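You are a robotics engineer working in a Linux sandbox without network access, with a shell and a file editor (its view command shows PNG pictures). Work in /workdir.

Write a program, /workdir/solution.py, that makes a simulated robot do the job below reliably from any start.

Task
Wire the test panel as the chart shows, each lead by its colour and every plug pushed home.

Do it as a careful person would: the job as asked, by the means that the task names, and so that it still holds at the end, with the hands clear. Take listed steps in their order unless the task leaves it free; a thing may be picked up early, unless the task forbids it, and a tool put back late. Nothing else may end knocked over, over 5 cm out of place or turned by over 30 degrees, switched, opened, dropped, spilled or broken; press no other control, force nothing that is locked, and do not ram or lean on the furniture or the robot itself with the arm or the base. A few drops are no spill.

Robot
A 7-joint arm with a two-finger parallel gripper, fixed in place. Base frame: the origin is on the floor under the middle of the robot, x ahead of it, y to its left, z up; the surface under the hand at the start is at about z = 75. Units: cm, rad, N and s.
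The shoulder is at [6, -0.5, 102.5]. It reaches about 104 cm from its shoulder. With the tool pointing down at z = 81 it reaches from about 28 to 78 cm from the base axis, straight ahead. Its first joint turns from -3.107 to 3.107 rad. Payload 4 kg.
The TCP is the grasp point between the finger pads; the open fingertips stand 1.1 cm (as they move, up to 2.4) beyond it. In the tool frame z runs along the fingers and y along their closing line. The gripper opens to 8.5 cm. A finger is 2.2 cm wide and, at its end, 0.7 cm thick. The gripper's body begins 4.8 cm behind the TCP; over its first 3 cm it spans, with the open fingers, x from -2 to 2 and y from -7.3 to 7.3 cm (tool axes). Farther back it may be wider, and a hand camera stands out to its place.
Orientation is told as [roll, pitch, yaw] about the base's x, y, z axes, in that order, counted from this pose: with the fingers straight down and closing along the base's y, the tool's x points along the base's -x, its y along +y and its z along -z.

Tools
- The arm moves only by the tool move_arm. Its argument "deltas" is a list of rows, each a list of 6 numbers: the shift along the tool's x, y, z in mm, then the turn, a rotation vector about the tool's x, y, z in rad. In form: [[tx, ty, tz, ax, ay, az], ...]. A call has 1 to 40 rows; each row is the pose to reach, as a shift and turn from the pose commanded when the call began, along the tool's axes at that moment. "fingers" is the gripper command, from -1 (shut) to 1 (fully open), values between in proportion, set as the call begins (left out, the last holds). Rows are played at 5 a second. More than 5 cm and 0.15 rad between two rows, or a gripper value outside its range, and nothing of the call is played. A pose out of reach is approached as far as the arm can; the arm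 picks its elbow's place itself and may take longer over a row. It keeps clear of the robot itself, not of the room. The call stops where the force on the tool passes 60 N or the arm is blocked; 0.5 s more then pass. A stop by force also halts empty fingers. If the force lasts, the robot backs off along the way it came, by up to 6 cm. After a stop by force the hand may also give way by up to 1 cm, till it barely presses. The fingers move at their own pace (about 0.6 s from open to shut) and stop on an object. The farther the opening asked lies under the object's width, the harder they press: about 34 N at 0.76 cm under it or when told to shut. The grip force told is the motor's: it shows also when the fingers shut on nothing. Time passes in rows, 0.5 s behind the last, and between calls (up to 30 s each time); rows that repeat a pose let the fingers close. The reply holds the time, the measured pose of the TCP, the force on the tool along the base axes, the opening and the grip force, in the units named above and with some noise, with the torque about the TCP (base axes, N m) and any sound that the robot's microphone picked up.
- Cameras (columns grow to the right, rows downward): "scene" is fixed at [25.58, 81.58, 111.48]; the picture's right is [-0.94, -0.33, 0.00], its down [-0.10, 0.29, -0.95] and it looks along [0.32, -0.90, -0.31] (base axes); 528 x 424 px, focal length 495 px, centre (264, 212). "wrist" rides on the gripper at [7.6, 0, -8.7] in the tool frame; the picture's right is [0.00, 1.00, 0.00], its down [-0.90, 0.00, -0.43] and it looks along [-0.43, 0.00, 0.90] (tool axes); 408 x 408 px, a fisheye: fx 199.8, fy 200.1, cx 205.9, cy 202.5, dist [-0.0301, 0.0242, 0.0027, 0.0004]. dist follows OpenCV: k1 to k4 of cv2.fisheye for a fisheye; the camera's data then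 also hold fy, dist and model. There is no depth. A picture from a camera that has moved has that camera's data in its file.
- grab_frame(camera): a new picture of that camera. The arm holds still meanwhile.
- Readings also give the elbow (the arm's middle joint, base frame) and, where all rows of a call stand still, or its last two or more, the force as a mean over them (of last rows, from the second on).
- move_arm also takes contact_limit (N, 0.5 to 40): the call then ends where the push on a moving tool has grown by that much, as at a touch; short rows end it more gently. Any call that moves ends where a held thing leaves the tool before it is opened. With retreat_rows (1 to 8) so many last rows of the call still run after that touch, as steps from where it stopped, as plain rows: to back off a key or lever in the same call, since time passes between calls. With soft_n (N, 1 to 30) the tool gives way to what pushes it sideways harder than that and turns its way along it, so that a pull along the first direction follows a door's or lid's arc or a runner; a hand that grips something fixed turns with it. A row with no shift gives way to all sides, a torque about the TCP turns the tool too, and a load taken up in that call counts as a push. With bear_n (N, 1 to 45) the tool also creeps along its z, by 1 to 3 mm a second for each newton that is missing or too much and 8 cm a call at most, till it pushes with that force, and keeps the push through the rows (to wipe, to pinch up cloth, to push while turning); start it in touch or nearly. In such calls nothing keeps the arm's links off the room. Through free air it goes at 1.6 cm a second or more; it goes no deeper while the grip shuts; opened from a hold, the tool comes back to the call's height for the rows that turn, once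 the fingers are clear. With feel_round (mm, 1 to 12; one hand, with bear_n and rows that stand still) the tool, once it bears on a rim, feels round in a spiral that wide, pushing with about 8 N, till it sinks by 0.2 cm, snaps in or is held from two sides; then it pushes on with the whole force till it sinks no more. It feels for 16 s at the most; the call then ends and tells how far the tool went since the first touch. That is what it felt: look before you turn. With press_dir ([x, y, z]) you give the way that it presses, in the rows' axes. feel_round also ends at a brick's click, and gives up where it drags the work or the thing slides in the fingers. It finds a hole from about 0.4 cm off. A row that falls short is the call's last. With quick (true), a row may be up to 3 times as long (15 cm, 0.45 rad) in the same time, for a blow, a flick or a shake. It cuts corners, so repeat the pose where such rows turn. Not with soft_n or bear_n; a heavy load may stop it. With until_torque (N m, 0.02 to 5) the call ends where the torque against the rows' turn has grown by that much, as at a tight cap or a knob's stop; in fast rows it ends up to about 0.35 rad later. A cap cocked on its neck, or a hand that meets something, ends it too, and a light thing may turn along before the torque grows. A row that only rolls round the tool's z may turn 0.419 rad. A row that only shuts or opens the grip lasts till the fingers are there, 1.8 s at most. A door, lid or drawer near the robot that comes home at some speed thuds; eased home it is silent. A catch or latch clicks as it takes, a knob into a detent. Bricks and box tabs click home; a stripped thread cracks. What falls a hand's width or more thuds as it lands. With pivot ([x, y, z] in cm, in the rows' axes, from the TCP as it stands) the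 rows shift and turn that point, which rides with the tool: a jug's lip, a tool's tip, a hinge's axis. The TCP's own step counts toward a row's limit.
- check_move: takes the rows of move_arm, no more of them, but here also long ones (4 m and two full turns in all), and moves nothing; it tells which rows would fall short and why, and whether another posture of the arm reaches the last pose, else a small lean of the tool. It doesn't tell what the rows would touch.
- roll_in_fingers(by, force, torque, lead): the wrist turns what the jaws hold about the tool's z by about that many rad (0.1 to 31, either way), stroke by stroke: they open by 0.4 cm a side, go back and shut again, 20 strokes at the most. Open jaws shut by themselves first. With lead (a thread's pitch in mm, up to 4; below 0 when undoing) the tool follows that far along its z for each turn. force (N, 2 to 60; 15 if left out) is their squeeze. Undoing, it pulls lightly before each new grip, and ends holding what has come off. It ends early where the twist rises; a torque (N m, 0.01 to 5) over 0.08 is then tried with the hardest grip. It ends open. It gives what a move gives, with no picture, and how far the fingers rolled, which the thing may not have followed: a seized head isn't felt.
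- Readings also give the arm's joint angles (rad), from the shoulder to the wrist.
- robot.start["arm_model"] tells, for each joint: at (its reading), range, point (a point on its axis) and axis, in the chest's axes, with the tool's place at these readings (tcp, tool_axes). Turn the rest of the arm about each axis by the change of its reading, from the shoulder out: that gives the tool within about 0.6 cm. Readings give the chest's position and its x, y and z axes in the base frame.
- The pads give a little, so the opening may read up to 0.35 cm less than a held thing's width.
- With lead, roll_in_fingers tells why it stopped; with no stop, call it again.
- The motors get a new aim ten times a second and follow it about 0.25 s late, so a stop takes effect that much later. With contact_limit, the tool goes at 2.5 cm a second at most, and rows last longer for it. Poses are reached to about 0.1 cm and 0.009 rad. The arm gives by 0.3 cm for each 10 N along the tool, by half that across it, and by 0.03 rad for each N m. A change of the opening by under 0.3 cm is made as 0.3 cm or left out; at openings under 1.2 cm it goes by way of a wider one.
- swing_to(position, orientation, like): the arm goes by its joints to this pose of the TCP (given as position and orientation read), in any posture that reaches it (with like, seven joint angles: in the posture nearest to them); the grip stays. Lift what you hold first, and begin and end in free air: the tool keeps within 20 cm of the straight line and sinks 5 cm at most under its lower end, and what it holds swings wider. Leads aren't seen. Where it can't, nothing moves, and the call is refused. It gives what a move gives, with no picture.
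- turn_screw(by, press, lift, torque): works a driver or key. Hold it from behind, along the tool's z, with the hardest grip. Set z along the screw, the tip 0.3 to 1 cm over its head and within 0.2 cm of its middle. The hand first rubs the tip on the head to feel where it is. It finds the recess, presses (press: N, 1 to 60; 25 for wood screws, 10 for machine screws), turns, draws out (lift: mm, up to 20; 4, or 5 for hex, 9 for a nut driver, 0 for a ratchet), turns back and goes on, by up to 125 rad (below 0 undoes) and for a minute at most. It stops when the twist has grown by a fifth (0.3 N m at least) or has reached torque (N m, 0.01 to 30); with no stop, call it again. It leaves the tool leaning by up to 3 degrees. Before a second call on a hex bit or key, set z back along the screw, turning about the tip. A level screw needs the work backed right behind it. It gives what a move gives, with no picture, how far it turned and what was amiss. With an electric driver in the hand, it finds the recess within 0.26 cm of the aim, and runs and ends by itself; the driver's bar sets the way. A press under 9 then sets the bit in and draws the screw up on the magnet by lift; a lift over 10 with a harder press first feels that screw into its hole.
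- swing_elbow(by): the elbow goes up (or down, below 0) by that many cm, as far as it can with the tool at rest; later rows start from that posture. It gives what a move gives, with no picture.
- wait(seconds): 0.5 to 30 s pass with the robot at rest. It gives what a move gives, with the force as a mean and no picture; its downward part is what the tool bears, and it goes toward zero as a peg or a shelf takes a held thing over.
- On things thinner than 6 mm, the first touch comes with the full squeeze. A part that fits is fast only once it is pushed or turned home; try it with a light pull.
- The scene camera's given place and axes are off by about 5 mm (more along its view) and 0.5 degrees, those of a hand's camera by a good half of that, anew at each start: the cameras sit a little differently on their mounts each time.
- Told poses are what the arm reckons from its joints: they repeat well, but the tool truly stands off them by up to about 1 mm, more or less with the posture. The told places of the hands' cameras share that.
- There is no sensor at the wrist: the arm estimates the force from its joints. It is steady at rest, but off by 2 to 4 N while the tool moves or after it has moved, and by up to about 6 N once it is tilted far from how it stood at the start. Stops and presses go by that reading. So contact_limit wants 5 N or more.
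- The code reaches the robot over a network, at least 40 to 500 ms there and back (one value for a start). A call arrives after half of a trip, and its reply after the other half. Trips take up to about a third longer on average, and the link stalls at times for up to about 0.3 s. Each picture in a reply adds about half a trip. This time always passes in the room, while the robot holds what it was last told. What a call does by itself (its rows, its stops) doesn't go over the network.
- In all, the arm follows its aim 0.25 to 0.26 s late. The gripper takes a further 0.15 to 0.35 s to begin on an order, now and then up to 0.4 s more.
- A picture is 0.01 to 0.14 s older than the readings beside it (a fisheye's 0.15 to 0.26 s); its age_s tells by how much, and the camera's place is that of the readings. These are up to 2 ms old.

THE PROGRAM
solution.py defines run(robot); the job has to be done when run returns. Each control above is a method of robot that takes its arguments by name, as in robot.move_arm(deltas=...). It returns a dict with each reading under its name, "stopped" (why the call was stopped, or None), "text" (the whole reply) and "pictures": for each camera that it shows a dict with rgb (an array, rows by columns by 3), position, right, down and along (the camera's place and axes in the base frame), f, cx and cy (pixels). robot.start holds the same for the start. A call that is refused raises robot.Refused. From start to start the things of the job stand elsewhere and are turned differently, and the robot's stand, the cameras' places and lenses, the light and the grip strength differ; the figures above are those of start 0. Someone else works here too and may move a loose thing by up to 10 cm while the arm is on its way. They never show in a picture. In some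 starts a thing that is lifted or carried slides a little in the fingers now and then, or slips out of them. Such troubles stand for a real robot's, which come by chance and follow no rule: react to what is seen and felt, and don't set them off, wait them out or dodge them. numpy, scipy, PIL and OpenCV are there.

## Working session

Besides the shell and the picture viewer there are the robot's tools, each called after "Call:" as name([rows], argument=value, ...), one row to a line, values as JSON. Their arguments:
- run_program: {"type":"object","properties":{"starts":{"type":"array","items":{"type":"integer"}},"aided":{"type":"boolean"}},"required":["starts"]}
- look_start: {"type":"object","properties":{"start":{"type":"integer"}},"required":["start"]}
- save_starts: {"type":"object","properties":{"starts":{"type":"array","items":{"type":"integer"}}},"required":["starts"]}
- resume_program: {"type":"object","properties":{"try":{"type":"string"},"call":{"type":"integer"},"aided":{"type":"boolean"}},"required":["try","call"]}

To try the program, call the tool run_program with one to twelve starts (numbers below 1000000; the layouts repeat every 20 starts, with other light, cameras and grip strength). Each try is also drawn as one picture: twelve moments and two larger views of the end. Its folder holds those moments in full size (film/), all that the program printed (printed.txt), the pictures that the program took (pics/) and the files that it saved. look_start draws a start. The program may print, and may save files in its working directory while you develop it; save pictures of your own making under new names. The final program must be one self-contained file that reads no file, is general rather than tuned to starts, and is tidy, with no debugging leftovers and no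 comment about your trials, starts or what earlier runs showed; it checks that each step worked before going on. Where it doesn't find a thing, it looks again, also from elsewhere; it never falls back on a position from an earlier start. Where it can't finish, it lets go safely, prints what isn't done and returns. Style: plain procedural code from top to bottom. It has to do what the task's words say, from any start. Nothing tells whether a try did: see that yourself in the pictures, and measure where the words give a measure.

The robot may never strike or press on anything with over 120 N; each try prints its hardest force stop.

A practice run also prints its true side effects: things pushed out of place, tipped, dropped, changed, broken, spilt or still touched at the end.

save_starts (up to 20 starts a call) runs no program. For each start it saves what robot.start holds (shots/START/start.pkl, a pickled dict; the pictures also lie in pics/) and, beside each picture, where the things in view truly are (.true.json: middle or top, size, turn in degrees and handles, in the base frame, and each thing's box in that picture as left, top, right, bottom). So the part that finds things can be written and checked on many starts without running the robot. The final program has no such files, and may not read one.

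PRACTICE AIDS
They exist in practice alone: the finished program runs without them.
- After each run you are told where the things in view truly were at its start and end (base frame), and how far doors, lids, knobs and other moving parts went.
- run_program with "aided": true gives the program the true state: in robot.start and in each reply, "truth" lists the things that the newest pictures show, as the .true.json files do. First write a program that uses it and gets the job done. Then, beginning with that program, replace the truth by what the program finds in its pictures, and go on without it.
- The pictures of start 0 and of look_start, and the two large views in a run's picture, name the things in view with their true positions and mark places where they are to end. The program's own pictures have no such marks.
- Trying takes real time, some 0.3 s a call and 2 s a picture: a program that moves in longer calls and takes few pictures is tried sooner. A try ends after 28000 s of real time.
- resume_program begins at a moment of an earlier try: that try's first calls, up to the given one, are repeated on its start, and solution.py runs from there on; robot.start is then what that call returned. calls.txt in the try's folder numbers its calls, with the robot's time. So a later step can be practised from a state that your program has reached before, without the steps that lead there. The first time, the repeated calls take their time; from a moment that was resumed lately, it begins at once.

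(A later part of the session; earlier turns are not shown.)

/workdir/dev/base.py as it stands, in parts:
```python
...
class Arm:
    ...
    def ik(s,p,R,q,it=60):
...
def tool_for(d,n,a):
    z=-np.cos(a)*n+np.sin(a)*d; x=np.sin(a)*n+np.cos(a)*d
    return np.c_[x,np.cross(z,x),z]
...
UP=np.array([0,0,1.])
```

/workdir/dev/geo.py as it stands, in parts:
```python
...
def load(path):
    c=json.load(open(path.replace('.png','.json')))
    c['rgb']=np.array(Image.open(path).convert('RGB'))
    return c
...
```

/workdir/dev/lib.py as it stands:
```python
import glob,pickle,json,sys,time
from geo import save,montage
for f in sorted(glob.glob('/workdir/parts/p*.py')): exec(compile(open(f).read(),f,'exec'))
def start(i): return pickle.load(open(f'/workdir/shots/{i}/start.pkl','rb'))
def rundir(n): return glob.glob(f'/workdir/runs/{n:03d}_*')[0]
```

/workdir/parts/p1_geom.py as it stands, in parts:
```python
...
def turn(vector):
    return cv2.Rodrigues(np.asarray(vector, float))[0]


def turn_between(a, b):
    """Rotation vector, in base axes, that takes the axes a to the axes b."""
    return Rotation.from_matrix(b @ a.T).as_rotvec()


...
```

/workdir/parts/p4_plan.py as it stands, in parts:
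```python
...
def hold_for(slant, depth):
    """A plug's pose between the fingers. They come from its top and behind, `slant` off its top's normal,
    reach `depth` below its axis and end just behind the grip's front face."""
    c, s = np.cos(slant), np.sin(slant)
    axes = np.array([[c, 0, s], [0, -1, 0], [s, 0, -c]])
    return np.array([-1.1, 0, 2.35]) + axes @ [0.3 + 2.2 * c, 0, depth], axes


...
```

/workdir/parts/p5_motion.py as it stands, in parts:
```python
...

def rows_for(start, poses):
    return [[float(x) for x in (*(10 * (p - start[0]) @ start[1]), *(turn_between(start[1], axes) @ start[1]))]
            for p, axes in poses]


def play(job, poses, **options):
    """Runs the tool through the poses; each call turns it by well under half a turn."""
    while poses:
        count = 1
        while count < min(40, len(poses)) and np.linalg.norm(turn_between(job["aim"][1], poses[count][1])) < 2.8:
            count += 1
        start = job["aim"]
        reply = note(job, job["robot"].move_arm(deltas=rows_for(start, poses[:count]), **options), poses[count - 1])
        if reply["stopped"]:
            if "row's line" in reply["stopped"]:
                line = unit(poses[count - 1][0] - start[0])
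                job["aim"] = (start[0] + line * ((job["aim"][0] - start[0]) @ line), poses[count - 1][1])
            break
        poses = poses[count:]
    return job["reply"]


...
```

```bash
cd /workdir; python3 - <<'E'
p='parts/p5_motion.py'; s=open(p).read()
a=s.index('def rows_for'); b=s.index('def play')
s=s[:a]+'''def rows_for(start, poses):
    """Rows of move_arm; their turns run on smoothly past half a turn."""
    rows, last = [], np.zeros(3)
    for point, axes in poses:
        vector = turn_between(start[1], axes) @ start[1]
        other = vector * (1 - 2 * np.pi / max(np.linalg.norm(vector), 1e-9))
        last = other if np.linalg.norm(last) > 2 and other @ last > 0 else vector
        rows.append([float(x) for x in (*(10 * (point - start[0]) @ start[1]), *last)])
    return rows


'''+s[b:]
open(p,'w').write(s)
E
cat > dev/t9.py <<'E'
from lib import *
import base
np.set_printoptions(precision=2,suppress=True,linewidth=200)
arm=base.Arm(start(0))
def best(p,R):
    out=[]
    for q3 in (-1.2,-0.8,-0.4,0,0.4,0.8,1.2):
        q,e=arm.ik(p,R,[0.3+0.4*q3,1.0,q3,1.0,0,1.4,2.3],40)
        if e<1e-3: out.append((round(float((abs(arm.lim).max(1)-abs(q)).min()),2),q))
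    return max(out,key=lambda o:o[0]) if out else (None,None)
for pan in ((66.5,6.7),(66.5,26.7),(71.6,16.7),(71.6,21.7)):
  for uv,hd in (((-13,13),150),((-16,9),170),((-12,19),125),((-14,4),150),((-19,8),165)):
    row=[]
    for pitch,sl in ((5,50),(5,42),(15,50),(15,42),(30,50)):
        A=turn(np.radians(hd)*UP)@turn([0,np.radians(pitch),0])
        p,R=tool_for(hold_for(np.radians(sl),0.4),np.array([pan[0]+uv[0],pan[1]+uv[1],75.7])+1.2*A[:,0],A)
        row.append(best(p,R)[0])
    print(pan,uv,hd,row)
E
python3 dev/t9.py; python3 - <<'E'
import json,glob
for i in range(20):
    t=json.load(open(f'/workdir/shots/{i}/pics/000_scene.true.json'))['things']
    print(i,[(x['centre'][:2],x['yaw']) for x in t if 'chart' in x['name']],end='; ')
E
```

```text
(66.5, 6.7) (-13, 13) 150 [0.35, 0.53, 0.58, 0.74, 0.88]
(66.5, 6.7) (-16, 9) 170 [0.21, 0.42, 0.46, 0.61, 0.76]
(66.5, 6.7) (-12, 19) 125 [0.81, 0.91, 0.93, 1.02, 1.08]
(66.5, 6.7) (-14, 4) 150 [0.35, 0.54, 0.58, 0.72, 0.87]
(66.5, 6.7) (-19, 8) 165 [0.38, 0.55, 0.6, 0.73, 0.83]
(66.5, 26.7) (-13, 13) 150 [0.14, 0.4, 0.46, 0.62, 0.74]
(66.5, 26.7) (-16, 9) 170 [None, 0.22, 0.3, 0.52, 0.71]
(66.5, 26.7) (-12, 19) 125 [0.83, 0.88, 0.89, 0.92, 0.92]
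(66.5, 26.7) (-14, 4) 150 [0.38, 0.55, 0.59, 0.74, 0.87]
(66.5, 26.7) (-19, 8) 165 [0.27, 0.47, 0.52, 0.7, 0.83]
(71.6, 16.7) (-13, 13) 150 [None, 0.22, 0.3, 0.52, 0.69]
(71.6, 16.7) (-16, 9) 170 [None, 0.08, 0.19, 0.46, 0.64]
(71.6, 16.7) (-12, 19) 125 [0.65, 0.74, 0.76, 0.83, 0.88]
(71.6, 16.7) (-14, 4) 150 [0.11, 0.36, 0.42, 0.61, 0.77]
(71.6, 16.7) (-19, 8) 165 [0.11, 0.36, 0.42, 0.61, 0.77]
(71.6, 21.7) (-13, 13) 150 [None, None, 0.16, 0.45, 0.63]
(71.6, 21.7) (-16, 9) 170 [None, None, 0.01, 0.39, 0.61]
(71.6, 21.7) (-12, 19) 125 [0.63, 0.71, 0.73, 0.78, 0.82]
(71.6, 21.7) (-14, 4) 150 [0.05, 0.34, 0.4, 0.59, 0.75]
(71.6, 21.7) (-19, 8) 165 [-0.0, 0.3, 0.37, 0.58, 0.74]
0 []; 1 []; 2 []; 3 []; 4 []; 5 []; 6 []; 7 []; 8 []; 9 []; 10 []; 11 []; 12 []; 13 []; 14 []; 15 []; 16 []; 17 []; 18 []; 19 []; 
```

```bash
cd /workdir; ls; ls parts dev; wc -l parts/* dev/*; cat parts/p1_geom.py
```

```text
dev
parts
pics
runs
shots
solution.py
start0
dev:
ba0.pkl
ba0.py
base.py
dbg.py
geo.py
lib.py
main1.py
main2.py
main3.py
main4.py
main5.py
main5x.py
main6.py
mk.py
pan.py
resume.py
show.py
t1.py
t2.py
t3.py
t4.py
t5.py
t6.py
t7.py
t8.py
t9.py

parts:
p1_geom.py
p2_panel.py
p3_plugs.py
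p4_plan.py
p5_motion.py
p6_job.py
  134 parts/p1_geom.py
  106 parts/p2_panel.py
  220 parts/p3_plugs.py
  101 parts/p4_plan.py
  125 parts/p5_motion.py
  203 parts/p6_job.py
    0 dev/ba0.pkl
   44 dev/ba0.py
   61 dev/base.py
   87 dev/dbg.py
   51 dev/geo.py
    5 dev/lib.py
   43 dev/main1.py
   26 dev/main2.py
   19 dev/main3.py
   22 dev/main4.py
   49 dev/main5.py
   51 dev/main5x.py
    8 dev/main6.py
   11 dev/mk.py
   30 dev/pan.py
    4 dev/resume.py
   12 dev/show.py
   10 dev/t1.py
   15 dev/t2.py
   41 dev/t3.py
    6 dev/t4.py
   18 dev/t5.py
   18 dev/t6.py
   12 dev/t7.py
   11 dev/t8.py
   18 dev/t9.py
 1561 total
"""Wires the drive test panel with its four leads.

Lengths are in cm. A pose is a point and a 3 x 3 matrix whose columns are its axes.
Panel axes: u from its front edge to its back, v to the left along it, w up. Their origin
lies on the controller's top, amid its four sockets.
Plug axes: x the way it points, y across its broad side, z across its flat side. Their
origin is the middle of the grip's front face, which ends up on the socket.
"""
from itertools import product

import cv2
import numpy as np
from scipy import ndimage
from scipy.optimize import least_squares
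from scipy.spatial.transform import Rotation

UP = np.array([0.0, 0.0, 1.0])
TOOL_DOWN = np.diag([-1.0, 1.0, -1.0])
NOMINAL_TABLE = 75.0
CAMERA = np.array([7.6, 0.0, -8.7])  # the hand camera, in tool axes
FINGER_ROW = 226  # below this row the hand's picture shows the gripper

# The chart: colour, socket on the controller, other socket. The back row comes first,
# because the hand reaches it across the front row.
LEADS = [("white", "USB", "COMPUTER"), ("red", "POWER", "12 V POWER"),
         ("blue", "M1", "SHOULDER"), ("yellow", "M2", "ELBOW")]

# The panel. Blocks are (u from, u to, v from, v to, w of the top).
PANEL_HEIGHT = 4.42
BLOCKS = {
    "board": (-7.4, 11.6, -25.0, 25.0, -3.65),
    "controller": (-4.7, 5.05, -6.85, 6.85, 0.0),
    "fins": (-3.3, 3.1, -1.6, 1.6, 0.7),
    "shoulder": (-5.95, 0.2, 10.5, 22.3, -0.8),
    "elbow": (-5.95, 0.2, -22.3, -10.5, -0.8),
    "shoulder motor": (-4.9, -0.5, 17.2, 21.6, 3.3),
    "elbow motor": (-4.9, -0.5, -21.6, -17.2, 3.3),
    "computer": (3.6, 9.65, 11.4, 21.4, -0.6),
    "supply": (3.75, 9.65, -21.7, -11.0, 0.15),
}
SOCKETS = {
    "M1": (-2.0, 4.5, 0.0), "M2": (-2.0, -4.5, 0.0),
    "USB": (2.0, 4.5, 0.0), "POWER": (2.0, -4.5, 0.0),
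    "SHOULDER": (-2.0, 12.85, -0.8), "ELBOW": (-2.0, -12.85, -0.8),
    "COMPUTER": (7.45, 13.9, -0.6), "12 V POWER": (7.45, -13.3, 0.15),
}
HOLES = {"M1": (0.95, 1.35), "M2": (0.95, 1.35), "SHOULDER": (0.95, 1.35), "ELBOW": (0.95, 1.35),
         "USB": (0.6, 1.35), "COMPUTER": (0.6, 1.35), "POWER": (0.7,), "12 V POWER": (0.7,)}

# The plugs: the grip's length, half width, half thickness and edge radius; the metal tip's
# length, half width and half thickness. A tapering sleeve joins the grip to the cable.
DRIVE_PLUG = {"grip": (2.6, 0.75, 0.6, 0.12), "tip": (1.2, 0.6, 0.4), "round": False}
PLUGS = {"blue": DRIVE_PLUG, "yellow": DRIVE_PLUG,
         "white": {"grip": (2.5, 0.8, 0.45, 0.12), "tip": (0.9, 0.6, 0.23), "round": False},
         "red": {"grip": (2.6, 0.55, 0.55, 0.28), "tip": (0.9, 0.28, 0.28), "round": True}}
SLEEVE = 1.1
PLUGGED = np.array([[0.0, 0, -1], [0, -1, 0], [-1, 0, 0]])  # a seated plug's axes, in panel axes
WOOD = np.array([1.0, 0.885, 0.71])  # the table's hue where the white lead looks white


# ---------------------------------------------------------------- geometry and cameras

def turn(vector):
    return cv2.Rodrigues(np.asarray(vector, float))[0]


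def turn_between(a, b):
    """Rotation vector, in base axes, that takes the axes a to the axes b."""
    return Rotation.from_matrix(b @ a.T).as_rotvec()


def unit(v):
    return v / np.linalg.norm(v)


def wrap(angle):
    return (angle + np.pi) % (2 * np.pi) - np.pi


def make_view(picture, mount=np.zeros(6)):
    """A picture with its camera, the camera's pose corrected by `mount` (shift, turn)."""
    left, _, right = np.linalg.svd(np.array([picture["right"], picture["down"], picture["along"]], float).T)
    axes = left @ right
    return {"rgb": np.asarray(picture["rgb"], np.float32), "raw": picture,
            "at": np.array(picture["position"], float) + axes @ mount[:3], "axes": axes @ turn(mount[3:]),
            "f": np.array([picture["f"], picture.get("fy", picture["f"])]),
            "centre": np.array([picture["cx"], picture["cy"]]) - 0.5, "dist": picture.get("dist"),
            "fisheye": picture.get("model") == "fisheye"}


def project(view, points):
    """Pixel places of points; what lies behind a plain lens lands far outside the picture."""
    q = (np.asarray(points, float) - view["at"]) @ view["axes"]
    if not view["fisheye"]:
        return view["centre"] + view["f"] * q[..., :2] / np.maximum(q[..., 2:], 1e-3)
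    radius = np.hypot(q[..., 0], q[..., 1]) + 1e-9
    angle = np.arctan2(radius, q[..., 2])
    k, a2 = view["dist"], np.minimum(angle, 1.5) ** 2
    bent = angle * (1 + a2 * (k[0] + a2 * (k[1] + a2 * (k[2] + a2 * k[3]))))
    return view["centre"] + view["f"] * q[..., :2] * (bent / radius)[..., None]


def sample(image, pixels):
    pixels = np.clip(pixels, -1e4, 1e4).astype(np.float32)
    return cv2.remap(image, pixels[..., 0], pixels[..., 1], cv2.INTER_LINEAR)


def plane_grid(origin, axes, u_range, v_range, per_cm):
    """Points of a plane; rows run along the first axis, columns along the second."""
    u = np.arange(round(u_range[0] * per_cm), round(u_range[1] * per_cm) + 1) / per_cm
    v = np.arange(round(v_range[0] * per_cm), round(v_range[1] * per_cm) + 1) / per_cm
    return origin + u[:, None, None] * axes[:, 0] + v[None, :, None] * axes[:, 1]


def on_panel(panel, point):
    return panel["at"] + np.asarray(point, float) @ panel["axes"].T


def in_panel(panel, point):
    return (np.asarray(point, float) - panel["at"]) @ panel["axes"]


def ramp(x, low, high):
    return np.clip((x - low) / (high - low), 0, 1)


def to_plane(view, pixel, height):
    """The point at that height which the fisheye shows at that pixel."""
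    flat = (np.asarray(pixel, float) - view["centre"]) / view["f"]
    angle = bent = np.linalg.norm(flat) + 1e-9
    for _ in range(8):
        angle = bent / np.polyval([*view["dist"][::-1], 1], angle ** 2)
    ray = view["axes"] @ [*(flat * np.sin(angle) / bent), np.cos(angle)]
    return view["at"] + ray * (height - view["at"][2]) / ray[2]
```

```bash
cd /workdir; cat parts/p2_panel.py
```

```text
# ---------------------------------------------------------------- finding the panel

def rough_panel(view):
    """The panel's pose to a few cm, from the colours of its boxes; also how well they fit."""
    grid = plane_grid(np.array([0, 0, NOMINAL_TABLE + PANEL_HEIGHT - 0.3]), np.eye(3), (-120, 120), (-120, 120), 1)
    rgb = cv2.GaussianBlur(view["rgb"], (0, 0), 1.0)
    r, g, b = np.moveaxis(rgb, 2, 0) + 4
    level = np.percentile(g, 70)
    plain = ramp(b / r, 0.72, 0.88) * ramp(g / r, 1.45, 1.25)
    kinds = np.dstack([ramp(g / r, 1.2, 1.7) * ramp(b / g, 1.35, 1.15),
                       ramp(g / level, 0.65, 0.35) * ramp(b / r, 0.55, 0.75) * (rgb.sum(2) > 6),
                       plain * ramp(g / level, 0.3, 0.5),
                       ramp(b / r, 0.85, 0.72) * ramp(g / level, 0.3, 0.5)]).astype(np.float32)
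    kinds = cv2.blur(sample(kinds, project(view, grid)), (3, 3))
    patches = [(0, (5, 8), (13, 20)), (1, (5, 8), (-20, -13)), (1, (-3, 4), (-5, 5)),
               (2, (-4.5, -1), (11.5, 16)), (2, (-4.5, -1), (-16, -11.5)), (3, (-20, -14), (-20, 20))]
    best = (0.0, None)
    for yaw in np.radians(np.arange(0, 360, 3)):
        axes, score = turn(yaw * UP), 1.0
        for kind, u_range, v_range in patches:
            steps = [np.round(axes @ [u, v, 0]).astype(int) for u in np.linspace(*u_range, 3)
                     for v in np.linspace(*v_range, 4)]
            score = score * np.mean([kinds[30 + i:-30 + i, 30 + j:-30 + j, kind]
                                     for i, j, _ in steps], 0)
        if score.max() > best[0]:
            i, j = np.unravel_index(score.argmax(), score.shape)
            best = (score.max(), {"at": grid[30 + i, 30 + j] + 0.3 * UP, "axes": axes})
    return best[1], best[0] ** (1 / len(patches))


def socket_pattern(name, per_cm, blur):
    """How a socket looks from above: a pale plate with a dark hole, on its box."""
    fine = 5
    half_u, half_v = round(1.1 * per_cm) + 0.5, round(1.5 * per_cm) + 0.5
    u = (np.arange(round(2 * half_u * fine))[:, None] + 0.5) / fine / per_cm - half_u / per_cm
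    v = (np.arange(round(2 * half_v * fine))[None, :] + 0.5) / fine / per_cm - half_v / per_cm
    hole = HOLES[name]
    inside = np.hypot(u, v) < hole[0] / 2 if len(hole) == 1 else (abs(u) < hole[0] / 2) & (abs(v) < hole[1] / 2)
    box = 0.7 if name in ("SHOULDER", "ELBOW") else 0.2
    image = np.where(inside, 0.0, np.where((abs(u) < 0.85) & (abs(v) < 1.2), 1.0, box)).astype(np.float32)
    image = cv2.resize(image, None, fx=1 / fine, fy=1 / fine, interpolation=cv2.INTER_AREA)
    return cv2.GaussianBlur(image, (0, 0), blur * per_cm, borderType=cv2.BORDER_REPLICATE)


def socket_match(view, panel, name, reach, per_cm):
    """Likeness to the socket's pattern of each place within `reach` of where it should be."""
    place = on_panel(panel, SOCKETS[name])
    pattern = socket_pattern(name, per_cm, np.linalg.norm(place - view["at"]) / view["f"][0])
    half_u, half_v = (np.array(pattern.shape) // 2 + round(reach * per_cm)) / per_cm
    grid = plane_grid(place, panel["axes"], (-half_u, half_u), (-half_v, half_v), per_cm)
    return cv2.matchTemplate(sample(view["rgb"].mean(2), project(view, grid)), pattern, cv2.TM_CCOEFF_NORMED)


def lock_on_panel(view, panel):
    """Shifts and turns a rough pose until all sockets fit the picture; also how well they do."""
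    best = (-1.0, None)
    for yaw in np.radians(np.arange(-14, 14.1, 1.0)):
        trial = {"at": panel["at"], "axes": turn(yaw * UP) @ panel["axes"]}
        score = np.mean([cv2.dilate(socket_match(view, trial, name, 8, 6), np.ones((3, 3))) for name in SOCKETS], 0)
        if score.max() > best[0]:
            shift = np.array(np.unravel_index(score.argmax(), score.shape)) / 6 - 8
            best = (score.max(), {"at": on_panel(trial, [*shift, 0]), "axes": trial["axes"]})
    return best[1], best[0]


def sight_sockets(view, panel, reach):
    """Pixel places of the sockets that the picture shows plainly."""
    seen = {}
    for name, spot in SOCKETS.items():
        place = on_panel(panel, spot)
        ray = unit(place - view["at"])
        if ray @ view["axes"][:, 2] < np.cos(0.9) or ray[2] > -0.45:
            continue
        score = socket_match(view, panel, name, reach, 20)
        i, j = np.unravel_index(score.argmax(), score.shape)
        if score[i, j] < 0.75 or min(i, j) == 0 or max(i, j) == len(score) - 1:
            continue
        shift = [k + 0.5 * (a - c) / (a - 2 * b + c - 1e-9) - len(score) // 2
                 for k, (a, b, c) in ((i, score[i - 1:i + 2, j]), (j, score[i, j - 1:j + 2]))]
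        seen[name] = project(view, place + panel["axes"][:, :2] @ shift / 20)
    return seen


def adjust(pictures, panel):
    """Fits the panel's pose and the hand camera's mount to the sockets in several pictures.

    Returns both, the number of sightings used and their median error in pixels.
    """
    def pose_of(x):
        return {"at": panel["at"] + x[:3], "axes": turn(x[3] * UP) @ panel["axes"]}

    def errors(x):
        views = [make_view(picture, x[4:]) for picture in pictures]
        misses = [project(view, on_panel(pose_of(x), [SOCKETS[name] for name in seen])) - list(seen.values())
                  for view, seen in zip(views, sightings) if seen]
        return np.concatenate([*(m.ravel() for m in misses), 0.3 * x[4:7], 20 * x[7:], 0.1 * x[:4]])

    x = np.zeros(10)
    for reach in (1.3, 0.6, 0.4):
        sightings = [sight_sockets(make_view(picture, x[4:]), pose_of(x), reach) for picture in pictures]
        fit = least_squares(errors, x, loss="soft_l1", f_scale=0.4, x_scale=[1, 1, 1, 0.05] + [1] * 3 + [0.05] * 3)
        x = fit.x
    count = sum(map(len, sightings))
    return pose_of(x), x[4:], count, np.median(abs(fit.fun[:max(2 * count, 1)]))
```

```bash
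cd /workdir; cat parts/p3_plugs.py
```

```text
# ---------------------------------------------------------------- finding the leads

def colour_gains(views, panel):
    """Gains that undo the hand camera's colour cast, from the bare table in front of the panel."""
    grid = plane_grid(on_panel(panel, [0, 0, -PANEL_HEIGHT]), panel["axes"], (-30, -9), (-30, 30), 1)
    wood = np.concatenate([sample(view["rgb"], project(view, grid)).reshape(-1, 3) for view in views])
    wood = wood[(wood[:, 0] < 245) & (wood[:, 0] > 90) & (wood[:, 2] < 0.85 * wood[:, 0])]
    return WOOD / np.median(wood / wood[:, :1], 0)


def colour_map(view, colour, gains):
    """For each pixel, the share of it (0 to 1) that has that lead's colour, or that is "wood"."""
    if colour in view:
        return view[colour]
    rgb = cv2.GaussianBlur(view["rgb"], (0, 0), 0.6)
    r, g, b = np.moveaxis(rgb * gains.astype(np.float32), 2, 0) + 3
    r0, g0, b0 = np.moveaxis(cv2.medianBlur(rgb.astype(np.uint8), 41) * gains.astype(np.float32), 2, 0) + 3
    top = np.maximum(np.maximum(r, g), b) + 10
    if colour == "blue":
        share = ramp((b - r) / top, -0.1, 0.45) * ramp((b - g) / top, 0.0, 0.1)
        share *= ramp(cv2.dilate((b - np.maximum(r, g)) / top, np.ones((5, 5))), 0.17, 0.25)
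    elif colour == "red":
        share = ramp(np.minimum(r - 2 * g + b, r - g) / top, 0.06, 0.45)
    elif colour == "yellow":
        ground = np.where(r0 > 240, np.clip((np.minimum(r0, g0) - b0) / r0, 0.0, 0.17), 0.17)
        share = ramp((np.minimum(r, g) - b) / top - ground, 0.04, np.where(r0 > 240, 0.22, 0.33))
        share *= ramp(g / r, 0.62, 0.72)
    elif colour == "white":
        ground = np.where(r0 > 240, np.clip(b0 / r0, 0.72, 0.95), 0.72)
        share = ramp(b / r - ground, 0.03, 0.16) * ramp(b / r, 1.45, 1.3)
        share *= np.maximum(ramp(b / b0, 0.95, 1.25), ramp(rgb[..., 2], 235, 250)) * ramp(g, 60, 100)
    else:
        share = ramp(b / r, 0.45, 0.55) * np.maximum(ramp(b / r, 0.92, 0.84), r > 240) * ramp(g / r, 0.65, 0.75)
    view[colour] = share.astype(np.float32)
    return view[colour]


def spot_plugs(view, colour, gains, panel):
    """Plugs of that colour on the table in front of the panel, the likeliest first: (score, pose)."""
    per_cm, (length, half_width, half_thick, _) = 4, PLUGS[colour]["grip"]
    origin = on_panel(panel, [0, 0, 2 * half_thick - PANEL_HEIGHT])
    middle = in_panel(panel, view["at"])[1]
    grid = plane_grid(origin, panel["axes"], (-41, BLOCKS["board"][0]), (middle - 34, middle + 34), per_cm)
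    pixels = project(view, grid)
    share = sample(colour_map(view, colour, gains), pixels) * (pixels[..., 1] < FINGER_ROW).astype(np.float32)
    u, v = np.mgrid[-20:21, -20:21] / per_cm

    def mean_in(along, across, low, high, inner, outer):
        patch = ((along > low) & (along < high) & (abs(across) >= inner) & (abs(across) < outer)).astype(np.float32)
        return cv2.filter2D(share, -1, patch / patch.sum(), borderType=cv2.BORDER_CONSTANT)

    angles, scores = np.radians(np.arange(0, 360, 15)), []
    for angle in angles:
        frame = u * np.cos(angle) + v * np.sin(angle), v * np.cos(angle) - u * np.sin(angle)
        grip = np.minimum(mean_in(*frame, -length / 2, 0, 0, half_width), mean_in(*frame, 0, length / 2, 0, half_width))
        flanks = mean_in(*frame, -1.5, 1.5, half_width + 0.5, half_width + 1.1)
        cable = mean_in(*frame, -4.6, -2.6, 0, 0.8)
        beside = mean_in(*frame, -4.6, -2.6, 1.1, 1.7)
        ahead = mean_in(*frame, 2.8, 4.4, 0, 0.8)
        scores.append((grip - 1.5 * flanks) * (0.5 + 0.5 * np.clip((cable - beside - ahead) / 0.13, -0.8, 1)))
    best, which = np.max(scores, 0), np.argmax(scores, 0)
    best *= ramp(cv2.blur(sample(colour_map(view, "wood", gains), pixels), (29, 29)), -0.3, 0.6)
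    found = []
    for i, j in np.argwhere((best == cv2.dilate(best, np.ones((13, 13)))) & (best > 0.2)):
        axes = panel["axes"] @ turn(angles[which[i, j]] * UP)
        found.append((float(best[i, j]), (grid[i, j] - half_thick * UP + axes[:, 0] * length / 2, axes)))
    return sorted(found, key=lambda item: -item[0])


def plug_model(colour):
    """A plug as convex parts, from its cable to its tip: (corner points, flat faces with their normals)."""
    def block(low, high, wide, thick, edge):
        centre, half = np.array([(low + high) / 2, 0, 0]), np.array([(high - low) / 2, wide, thick])
        signs = np.array([(a, b, c) for a in (-1, 1) for b in (-1, 1) for c in (-1, 1)])
        ball = [*np.eye(3), *(1 - np.eye(3)) / np.sqrt(2)]
        points = centre + np.concatenate([signs * (half - edge + edge * b) for b in ball])
        faces = [(centre + signs[signs[:, k] == side] * (half - 0.3 * edge), side * np.eye(3)[k])
                 for k in range(3) for side in (-1, 1)]
        return points, faces

    def tube(x0, r0, x1, r1):
        ring = np.array([(0, np.cos(a), np.sin(a)) for a in np.arange(12) * np.pi / 6])
        return np.concatenate([ring * r0 + [x0, 0, 0], ring * r1 + [x1, 0, 0]]), []

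    (length, wide, thick, edge), tip = PLUGS[colour]["grip"], PLUGS[colour]["tip"]
    back = -length - SLEEVE
    return [tube(back - 2.0, 0.18, back, 0.18), tube(back, 0.24, -length, 0.4), block(-length, 0, wide, thick, edge),
            tube(0, tip[1], tip[0], tip[1]) if PLUGS[colour]["round"] else block(0, *tip, 0.05)]


def outside(view, points, pixels):
    """How far, in pixels, each pixel lies outside the outline of a convex part (below 0 inside)."""
    hull = cv2.convexHull(project(view, points).astype(np.float32))[:, 0].astype(float)
    edges = np.roll(hull, -1, 0) - hull
    size = np.hypot(*edges.T)
    normals = edges[:, ::-1] * [1, -1] / np.maximum(size, 1e-9)[:, None]
    return (normals @ pixels.T - (normals * hull).sum(1)[:, None] - 99.0 * (size < 1e-3)[:, None]).max(0)


def place_points(pose, points):
    return pose[0] + np.asarray(points, float) @ pose[1].T


def soft_step(gap, blur):
    return 1 / (1 + np.exp(np.clip(1.7 * gap / blur, -30, 30)))


def nudged(pose, change):
    """The plug's pose shifted along its own axes and turned about its middle."""
    axes = pose[1] @ turn(change[3:])
    return place_points(pose, change[:3] + [-1.3, 0, 0]) + 1.3 * axes[:, 0], axes


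def pixels_near(view, parts, pose, margin, stride=1):
    box = project(view, place_points(pose, np.concatenate([points for points, _ in parts[1:]])))
    low = np.clip(box.min(0) - margin, 0, view["rgb"].shape[1::-1]).astype(int)
    high = np.clip(box.max(0) + margin + 1, 0, view["rgb"].shape[1::-1]).astype(int)
    pixels = np.mgrid[low[0]:high[0]:stride, low[1]:high[1]:stride].reshape(2, -1).T
    gaps = np.array([outside(view, place_points(pose, points), pixels) for points, _ in parts])
    near = gaps[1:].min(0) < margin
    return pixels[near], gaps[:, near]


def descend(errors, x, rounds):
    """Damped Gauss-Newton steps on a vector of errors."""
    now, damping = errors(x), 0.02
    for _ in range(rounds):
        slopes = np.array([(errors(x + 0.01 * step) - now) / 0.01 for step in np.eye(len(x))])
        normal = slopes @ slopes.T
        for _ in range(4):
            step = -np.linalg.solve(normal + damping * np.diag(np.diag(normal) + 1e-9), slopes @ now)
            trial = errors(x + step)
            if trial @ trial < now @ now:
                break
            damping = 6 * damping + 0.05
        else:
            break
        gain, x, now, damping = 1 - (trial @ trial) / (now @ now), x + step, trial, damping / 5
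        if gain < 2e-3:
            break
    return x, now @ now


def fit_outline(views, colour, gains, pose, slack, blurs=(4.0, 2.0)):
    """Moves a plug's model onto its colour in the pictures; `slack` is how far it may give along and
    about its axes. Returns the pose and how well the worst picture matches (1 at best)."""
    parts, slack, match = plug_model(colour), np.asarray(slack, float), 0.0

    def drawn(view, trial, pixels, blur):
        return soft_step(np.min([outside(view, place_points(trial, p), pixels) for p, _ in parts[:3]], 0), blur)

    def errors(x):
        return np.concatenate([drawn(view, nudged(pose, x * slack), pixels, blur) - seen
                               for view, pixels, seen in patches] + [0.5 * x])

    for blur in blurs:
        patches = []
        for view in views:
            pixels, gaps = pixels_near(view, parts, pose, 3.5 * blur, 2)
            if colour == "white" and blur < 3:
                pixels = pixels[gaps[3] > 1.5]
            if len(pixels) < 30:
                return pose, 0.0
            share = cv2.GaussianBlur(colour_map(view, colour, gains), (0, 0), np.sqrt(blur ** 2 - 1))
            patches.append((view, pixels, share[pixels[:, 1], pixels[:, 0]]))
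        pose = nudged(pose, slack * descend(errors, np.zeros(6), 8)[0])
        pairs = [(drawn(view, pose, pixels, blur), seen) for view, pixels, seen in patches]
        match = min(1 - ((a - b) ** 2).sum() / max((a ** 2).sum(), 1) for a, b in pairs)
    return pose, float(match)


def face_layers(view, parts, pose, pixels):
    """Each pixel's share in each flat face or round part of the plug."""
    eye = (view["at"] - pose[0]) @ pose[1]
    layers, free = [], np.ones(len(pixels))
    for points, faces in sorted(parts, key=lambda part: max(part[0][:, 0].min() - eye[0], eye[0] - part[0][:, 0].max())):
        cover = free * soft_step(outside(view, place_points(pose, points), pixels), 0.9)
        free = free - cover
        gaps = [outside(view, place_points(pose, corners), pixels) for corners, normal in faces
                if (eye - corners[0]) @ normal > 0.2] or [np.zeros(len(pixels))]
        shares = np.exp((np.min(gaps, 0) - gaps) * 0.8)
        layers += list(cover * shares / shares.sum(0))
    return np.array(layers), free


def fit_faces(views, colour, pose, slack, veil=()):
    """Refines a plug's pose by painting its faces, each in the colour that suits best, over the ground
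    around it. `veil` lists convex things that hide a part. Returns the pose and the remaining error."""
    parts, slack, cost = plug_model(colour), np.asarray(slack, float), 0.0

    def errors(x):
        trial, misses = nudged(pose, x * slack), [4.0 * x]
        for view, pixels, seen, ground, weight in patches:
            layers, free = face_layers(view, parts, trial, pixels)
            wanted, weighted = seen - free[:, None] * ground, layers * weight
            paint = np.linalg.solve(weighted @ layers.T + 1e-3 * np.eye(len(layers)), weighted @ wanted)
            miss = np.sqrt(weight)[:, None] * (wanted - layers.T @ paint) / 8
            misses.append((miss / (1 + (miss ** 2).sum(1, keepdims=True) / 9) ** 0.25).ravel())
        return np.concatenate(misses)

    for _ in range(2):
        patches = []
        for view in views:
            pixels, gaps = pixels_near(view, parts, pose, 6)
            shown = np.all([np.ones(len(pixels), bool)] + [outside(view, points, pixels) > 0.5 for points in veil], 0)
            rim = np.zeros(view["rgb"].shape[:2], np.float32)
            rim[pixels[:, 1], pixels[:, 0]] = shown * np.exp(-gaps.min(0).clip(0) / 1.5) * (gaps.min(0) > 2.2)
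            ground = cv2.GaussianBlur(view["rgb"] * rim[..., None], (0, 0), 2.5)
            ground /= cv2.GaussianBlur(rim, (0, 0), 2.5)[..., None] + 1e-9
            keep = shown & (gaps[1:].min(0) < 3.5)
            if keep.sum() < 60:
                return pose, np.inf
            at = pixels[keep, 1], pixels[keep, 0]
            weight = np.where(gaps[3, keep] < np.minimum(gaps[2, keep], 2.5), 0.25, 1.0)
            patches.append((view, pixels[keep], view["rgb"][at], ground[at], weight))
        x, cost = descend(errors, np.zeros(6), 6)
        pose, cost = nudged(pose, x * slack), cost / sum(patch[4].sum() for patch in patches)
    return pose, float(cost)
```

```bash
cd /workdir; cat parts/p4_plan.py parts/p5_motion.py
```

```text
# ---------------------------------------------------------------- planning a grip

def gripper_points(width):
    """Points on the outside of the hand at that opening, in tool axes."""
    half, tip = width / 2, 2.4 - 0.018 * width ** 2
    rings = [(tip - back, 1.1, y) for back, outer in ((0, 0.7), (0.6, 1.0), (1.2, 1.35), (2.5, 1.35), (4.0, 1.35))
             for y in (half, half + outer / 2, half + outer)]
    rings += [(tip - 4.4, 1.4, half + 3.1), (-4.5, 2.0, 5.0 + half / 2), (-6.5, 2.0, 6.7 + half / 7), (-8, 2.0, 6.0)]
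    points = [(x, side * y, z) for z, wide, y in rings for x in (-wide, -wide / 2, 0, wide) for side in (-1, 1)]
    points += [(radius * np.cos(a), radius * np.sin(a), z) for a in np.arange(12) * np.pi / 6
               for z, radius in ((-8, 3.8), (-12, 4.0), (-16, 4.7), (-23, 4.7), (-31, 5.0))]
    for xs, ys, zs in (((-5.5,), (-2, 2), (-12, -8)), ((6.5, 10), (-1.5, 1.5), (-11.7, -8.3)),
                       ((8.2,), (-4.6, 0, 4.6), (-16.5, -14))):
        points += [(x, y, z) for x in xs for y in ys for z in zs]
    return np.array(points)


def room_round(job, points, arches=False):
    """The least distance of points from the table and from the things on the panel."""
    local = in_panel(job["panel"], points)
    height = local[:, 2] + PANEL_HEIGHT
    boxes = list(BLOCKS.values()) + [(u - 0.7, u + 0.7, v - 0.9, v + 0.9, w + 4.5)
                                     for u, v, w in map(SOCKETS.get, job["seated"])]
    boxes += [(-6, 11, -17, 17, 12)] if arches and job["seated"] else []
    boxes += [(-25, 30, 40, 90, -1.0)]
    gaps = [np.max([u0 - local[:, 0], local[:, 0] - u1, v0 - local[:, 1], local[:, 1] - v1, local[:, 2] - top], 0).min()
            for u0, u1, v0, v1, top in boxes[:-1]]
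    chart = (0.8 * (13 - local[:, 0]) + 0.58 * height).min()
    return height.min(), min(*gaps, chart)


def clutter_map(job, views, colour, centre):
    """Heights of the other leads above the table round `centre`, five cells to the cm."""
    heights = np.zeros((121, 121), np.float32)
    for view in views:
        others = np.max([colour_map(view, other, job["gains"]) for other in PLUGS if other != colour], 0)
        for level, top, size in ((0.2, 0.4, 1), (0.8, 1.25, 4)):
            grid = plane_grid(np.array([*centre[:2], job["table"] + level]), np.eye(3), (-12, 12), (-12, 12), 5)
            pixels = project(view, grid)
            covered = (sample(others, pixels) > 0.45) & (pixels[..., 1] < FINGER_ROW)
            covered &= in_panel(job["panel"], grid)[..., 0] < BLOCKS["board"][0]
            heights = np.maximum(heights, top * ndimage.binary_opening(covered, np.ones((size, size))))
    return centre, ndimage.grey_dilation(heights, 2)


def tool_for(hold, point, axes):
    """The tool's pose that puts a held plug at this pose; `hold` is the plug's pose in tool axes."""
    tool = axes @ hold[1].T
    return point - tool @ hold[0], tool


def hold_for(slant, depth):
    """A plug's pose between the fingers. They come from its top and behind, `slant` off its top's normal,
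    reach `depth` below its axis and end just behind the grip's front face."""
    c, s = np.cos(slant), np.sin(slant)
    axes = np.array([[c, 0, s], [0, -1, 0], [s, 0, -c]])
    return np.array([-1.1, 0, 2.35]) + axes @ [0.3 + 2.2 * c, 0, depth], axes


def plan_grip(job, colour, pose, clutter):
    """The ways to take a plug, the best first: (cost, the tool's pose, the plug's pose, opening, hold)."""
    _, wide, thick, _ = PLUGS[colour]["grip"]
    centre, heights = clutter
    plans = []
    for face in np.arange(0, 2 * np.pi, np.pi / 2 if PLUGS[colour]["round"] else np.pi):
        for roll, slant, depth, play in product((0, -0.12, 0.12, -0.25, 0.25), np.radians([50, 42, 34]),
                                                (1.2, 0.8, thick - 0.08, thick - 0.4), (0.65, 0.4)):
            axes = pose[1] @ turn([face + roll, 0, 0])
            if axes[2, 2] < 0.15:
                continue
            hold, width = hold_for(slant, depth), 2 * (wide + play)
            tool = tool_for(hold, pose[0], axes)
            points = np.concatenate([place_points(tool, gripper_points(width)) + lift * axes[:, 2] for lift in (0, 1.5, 3)])
            floor, room = room_round(job, points)
            if floor < 0.03 or room < 0.35:
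                continue
            cells = np.clip(np.round((points[:, :2] - centre[:2]) * 5).astype(int) + 60, 0, 120)
            pressed = max(0, (heights[cells[:, 0], cells[:, 1]] - points[:, 2] + job["table"]).max())
            cost = 12 * pressed + 10 * abs(roll) + 4 * abs(slant - np.radians(50)) + 1.5 * (0.65 - play)
            cost += np.interp(depth - thick, [-0.4, -0.08, 0.6], [2.0, 0.4, 0]) + (1 - axes[2, 2])
            cost += 2 * max(0, 1 - room) + (2 * max(0, 0.5 - floor) if depth > thick else 0)
            plans.append((cost, tool, (pose[0], axes), width, hold))
    return sorted(plans, key=lambda plan: plan[0])


def view_pose(job, target, offset, heading):
    """A safe pose of the tool that shows `target` from `offset` beside it, turned near `heading`."""
    best = (np.inf, None)
    for height, swing, lean in product((14, 17, 20, 24), np.arange(-4, 4) * np.pi / 4, (0, -0.3, 0.3)):
        camera = target + offset * height / 14 + height * UP
        ahead = (target - camera) @ [np.cos(heading + swing), np.sin(heading + swing), 0]
        axes = tool_axes(heading + swing, np.arctan2(ahead, height) + 0.17 + lean)
        point = camera - axes @ CAMERA
        reach = np.linalg.norm(point - 31 * axes[:, 2] - job["arm"]["points"][1])
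        cost = 0.4 * height + abs(swing) + 2 * abs(lean) + 3 * (1 + axes[2, 2])
        if cost < best[0] and 29 < reach < 68 and abs(winding(job, point, axes, 0.0)) < 2.3:
            if min(room_round(job, place_points((point, axes), gripper_points(3.0)), True)) > 3:
                best = (cost, (point, axes))
    return best[1]


# ---------------------------------------------------------------- moving the arm

def read_pose(reply):
    return np.array(reply["position"], float), Rotation.from_euler("xyz", reply["orientation"]).as_matrix() @ TOOL_DOWN


def tool_axes(heading, lean=0.0):
    """Fingers down with the camera on the side `heading`, then leaned so that they point that way."""
    return turn((heading + np.pi) * UP) @ turn([0, lean, 0]) @ TOOL_DOWN


def heading_of(axes):
    return np.arctan2(axes[1, 1], axes[0, 1]) + np.pi / 2


def winding(job, point, axes, near):
    """How far the hand is turned from the middle of the wrist's range, counted nearest to `near`."""
    wrist = point - 31 * axes[:, 2] - job["arm"]["points"][0]
    return near + wrap(heading_of(axes) - np.arctan2(wrist[1], wrist[0]) - near)


def note(job, reply, aim=None):
    """Keeps a reply, and with it the pose that the next rows will count from."""
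    job["reply"] = reply
    measured = read_pose(reply)
    held = aim is not None and not reply["stopped"] and np.linalg.norm(turn_between(aim[1], measured[1])) < 0.08
    job["aim"] = aim if held and np.linalg.norm(aim[0] - measured[0]) < 2.0 else measured
    angles = reply["joint angles"]
    job["winding"] = winding(job, *measured, angles[6] + 0.7 * angles[4])
    job["heard"] += [word for word in ("snap", "click", "pop", "thud") if word in str(reply.get("heard"))]
    return reply


def path_to(job, start, wound, point, axes, side=None, step=4.5, swivel=0.14):
    """Poses from `start` to a pose, turning the way that the wrist allows; also the winding reached.

    Near the end of the wrist's range `side` (1 or -1) tells which end to use.
    """
    goal = winding(job, point, axes, 0.0)
    if abs(goal) > 2.3:
        goal = winding(job, point, axes, np.pi * (side or np.sign(wound)))
    yaw = goal - wound + wrap(heading_of(axes) - heading_of(start[1]) - goal + wound)
    rest = turn_between(start[1], turn(-yaw * UP) @ axes)
    rate = max(np.linalg.norm(yaw * UP + turn(s * yaw * UP) @ rest) for s in (0, 0.5, 1))
    count = int(max(1, np.ceil(np.linalg.norm(point - start[0]) / step), np.ceil(rate / swivel)))
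    shares = np.arange(1, count + 1) / count
    return [(start[0] + s * (point - start[0]), turn(s * yaw * UP) @ turn(s * rest) @ start[1]) for s in shares], goal


def rows_for(start, poses):
    """Rows of move_arm; their turns run on smoothly past half a turn."""
    rows, last = [], np.zeros(3)
    for point, axes in poses:
        vector = turn_between(start[1], axes) @ start[1]
        other = vector * (1 - 2 * np.pi / max(np.linalg.norm(vector), 1e-9))
        last = other if np.linalg.norm(last) > 2 and other @ last > 0 else vector
        rows.append([float(x) for x in (*(10 * (point - start[0]) @ start[1]), *last)])
    return rows


def play(job, poses, **options):
    """Runs the tool through the poses; each call turns it by well under half a turn."""
    while poses:
        count = 1
        while count < min(40, len(poses)) and np.linalg.norm(turn_between(job["aim"][1], poses[count][1])) < 2.8:
            count += 1
        start = job["aim"]
        reply = note(job, job["robot"].move_arm(deltas=rows_for(start, poses[:count]), **options), poses[count - 1])
        if reply["stopped"]:
            if "row's line" in reply["stopped"]:
                line = unit(poses[count - 1][0] - start[0])
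                job["aim"] = (start[0] + line * ((job["aim"][0] - start[0]) @ line), poses[count - 1][1])
            break
        poses = poses[count:]
    return job["reply"]


def travel(job, stops, side=None, rest=0, step=4.5, **options):
    """Moves through the poses `stops` and stays `rest` rows at the last. Tells whether it got there."""
    poses, wound = [], job["winding"]
    for point, axes in stops:
        leg, wound = path_to(job, poses[-1] if poses else job["aim"], wound, point, axes, side, step)
        poses += leg
    point, axes = read_pose(play(job, poses + poses[-1:] * rest, **options))
    return np.linalg.norm(point - stops[-1][0]) < 0.6 and np.linalg.norm(turn_between(axes, stops[-1][1])) < 0.05


def look(job):
    return make_view(job["robot"].grab_frame(camera="wrist")["pictures"]["wrist"], job["mount"])


def opening(width):
    """The gripper command for an opening in cm."""
    return float(np.clip(width / 4.25 - 1, -1, 1))


def read_arm(start):
    model, chest = start["arm_model"], np.array(start["chest axes"], float).T
    return {"angles": np.array(model["at"]), "range": np.array(model["range"]),
            "points": np.array(model["point"]) @ chest.T + start["chest position"],
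            "axes": np.array([unit(chest @ axis) for axis in model["axis"]]),
            "tcp": chest @ model["tcp"] + start["chest position"], "tool": chest @ np.array(model["tool_axes"]).T}


def in_reach(job, stops):
    poses, wound = [], job["winding"]
    for point, axes in stops:
        leg, wound = path_to(job, poses[-1] if poses else job["aim"], wound, point, axes, 1, 9, 0.3)
        poses += leg
    reply = job["robot"].check_move(deltas=rows_for(job["aim"], poses[:40]))
    say("  reach", len(poses), reply["text"][:200])
    return "would fall short" not in reply


def hop(job, goal, height, **options):
    """Goes to a pose by way of at least that height above the table."""
    level = job["table"] + height
    above = [(np.array([*point[:2], max(point[2], level)]), axes) for point, axes in (job["aim"], goal)]
    return travel(job, above + [goal], **options)


def set_fingers(job, width):
    return play(job, [job["aim"]] * 5, fingers=opening(width))
```

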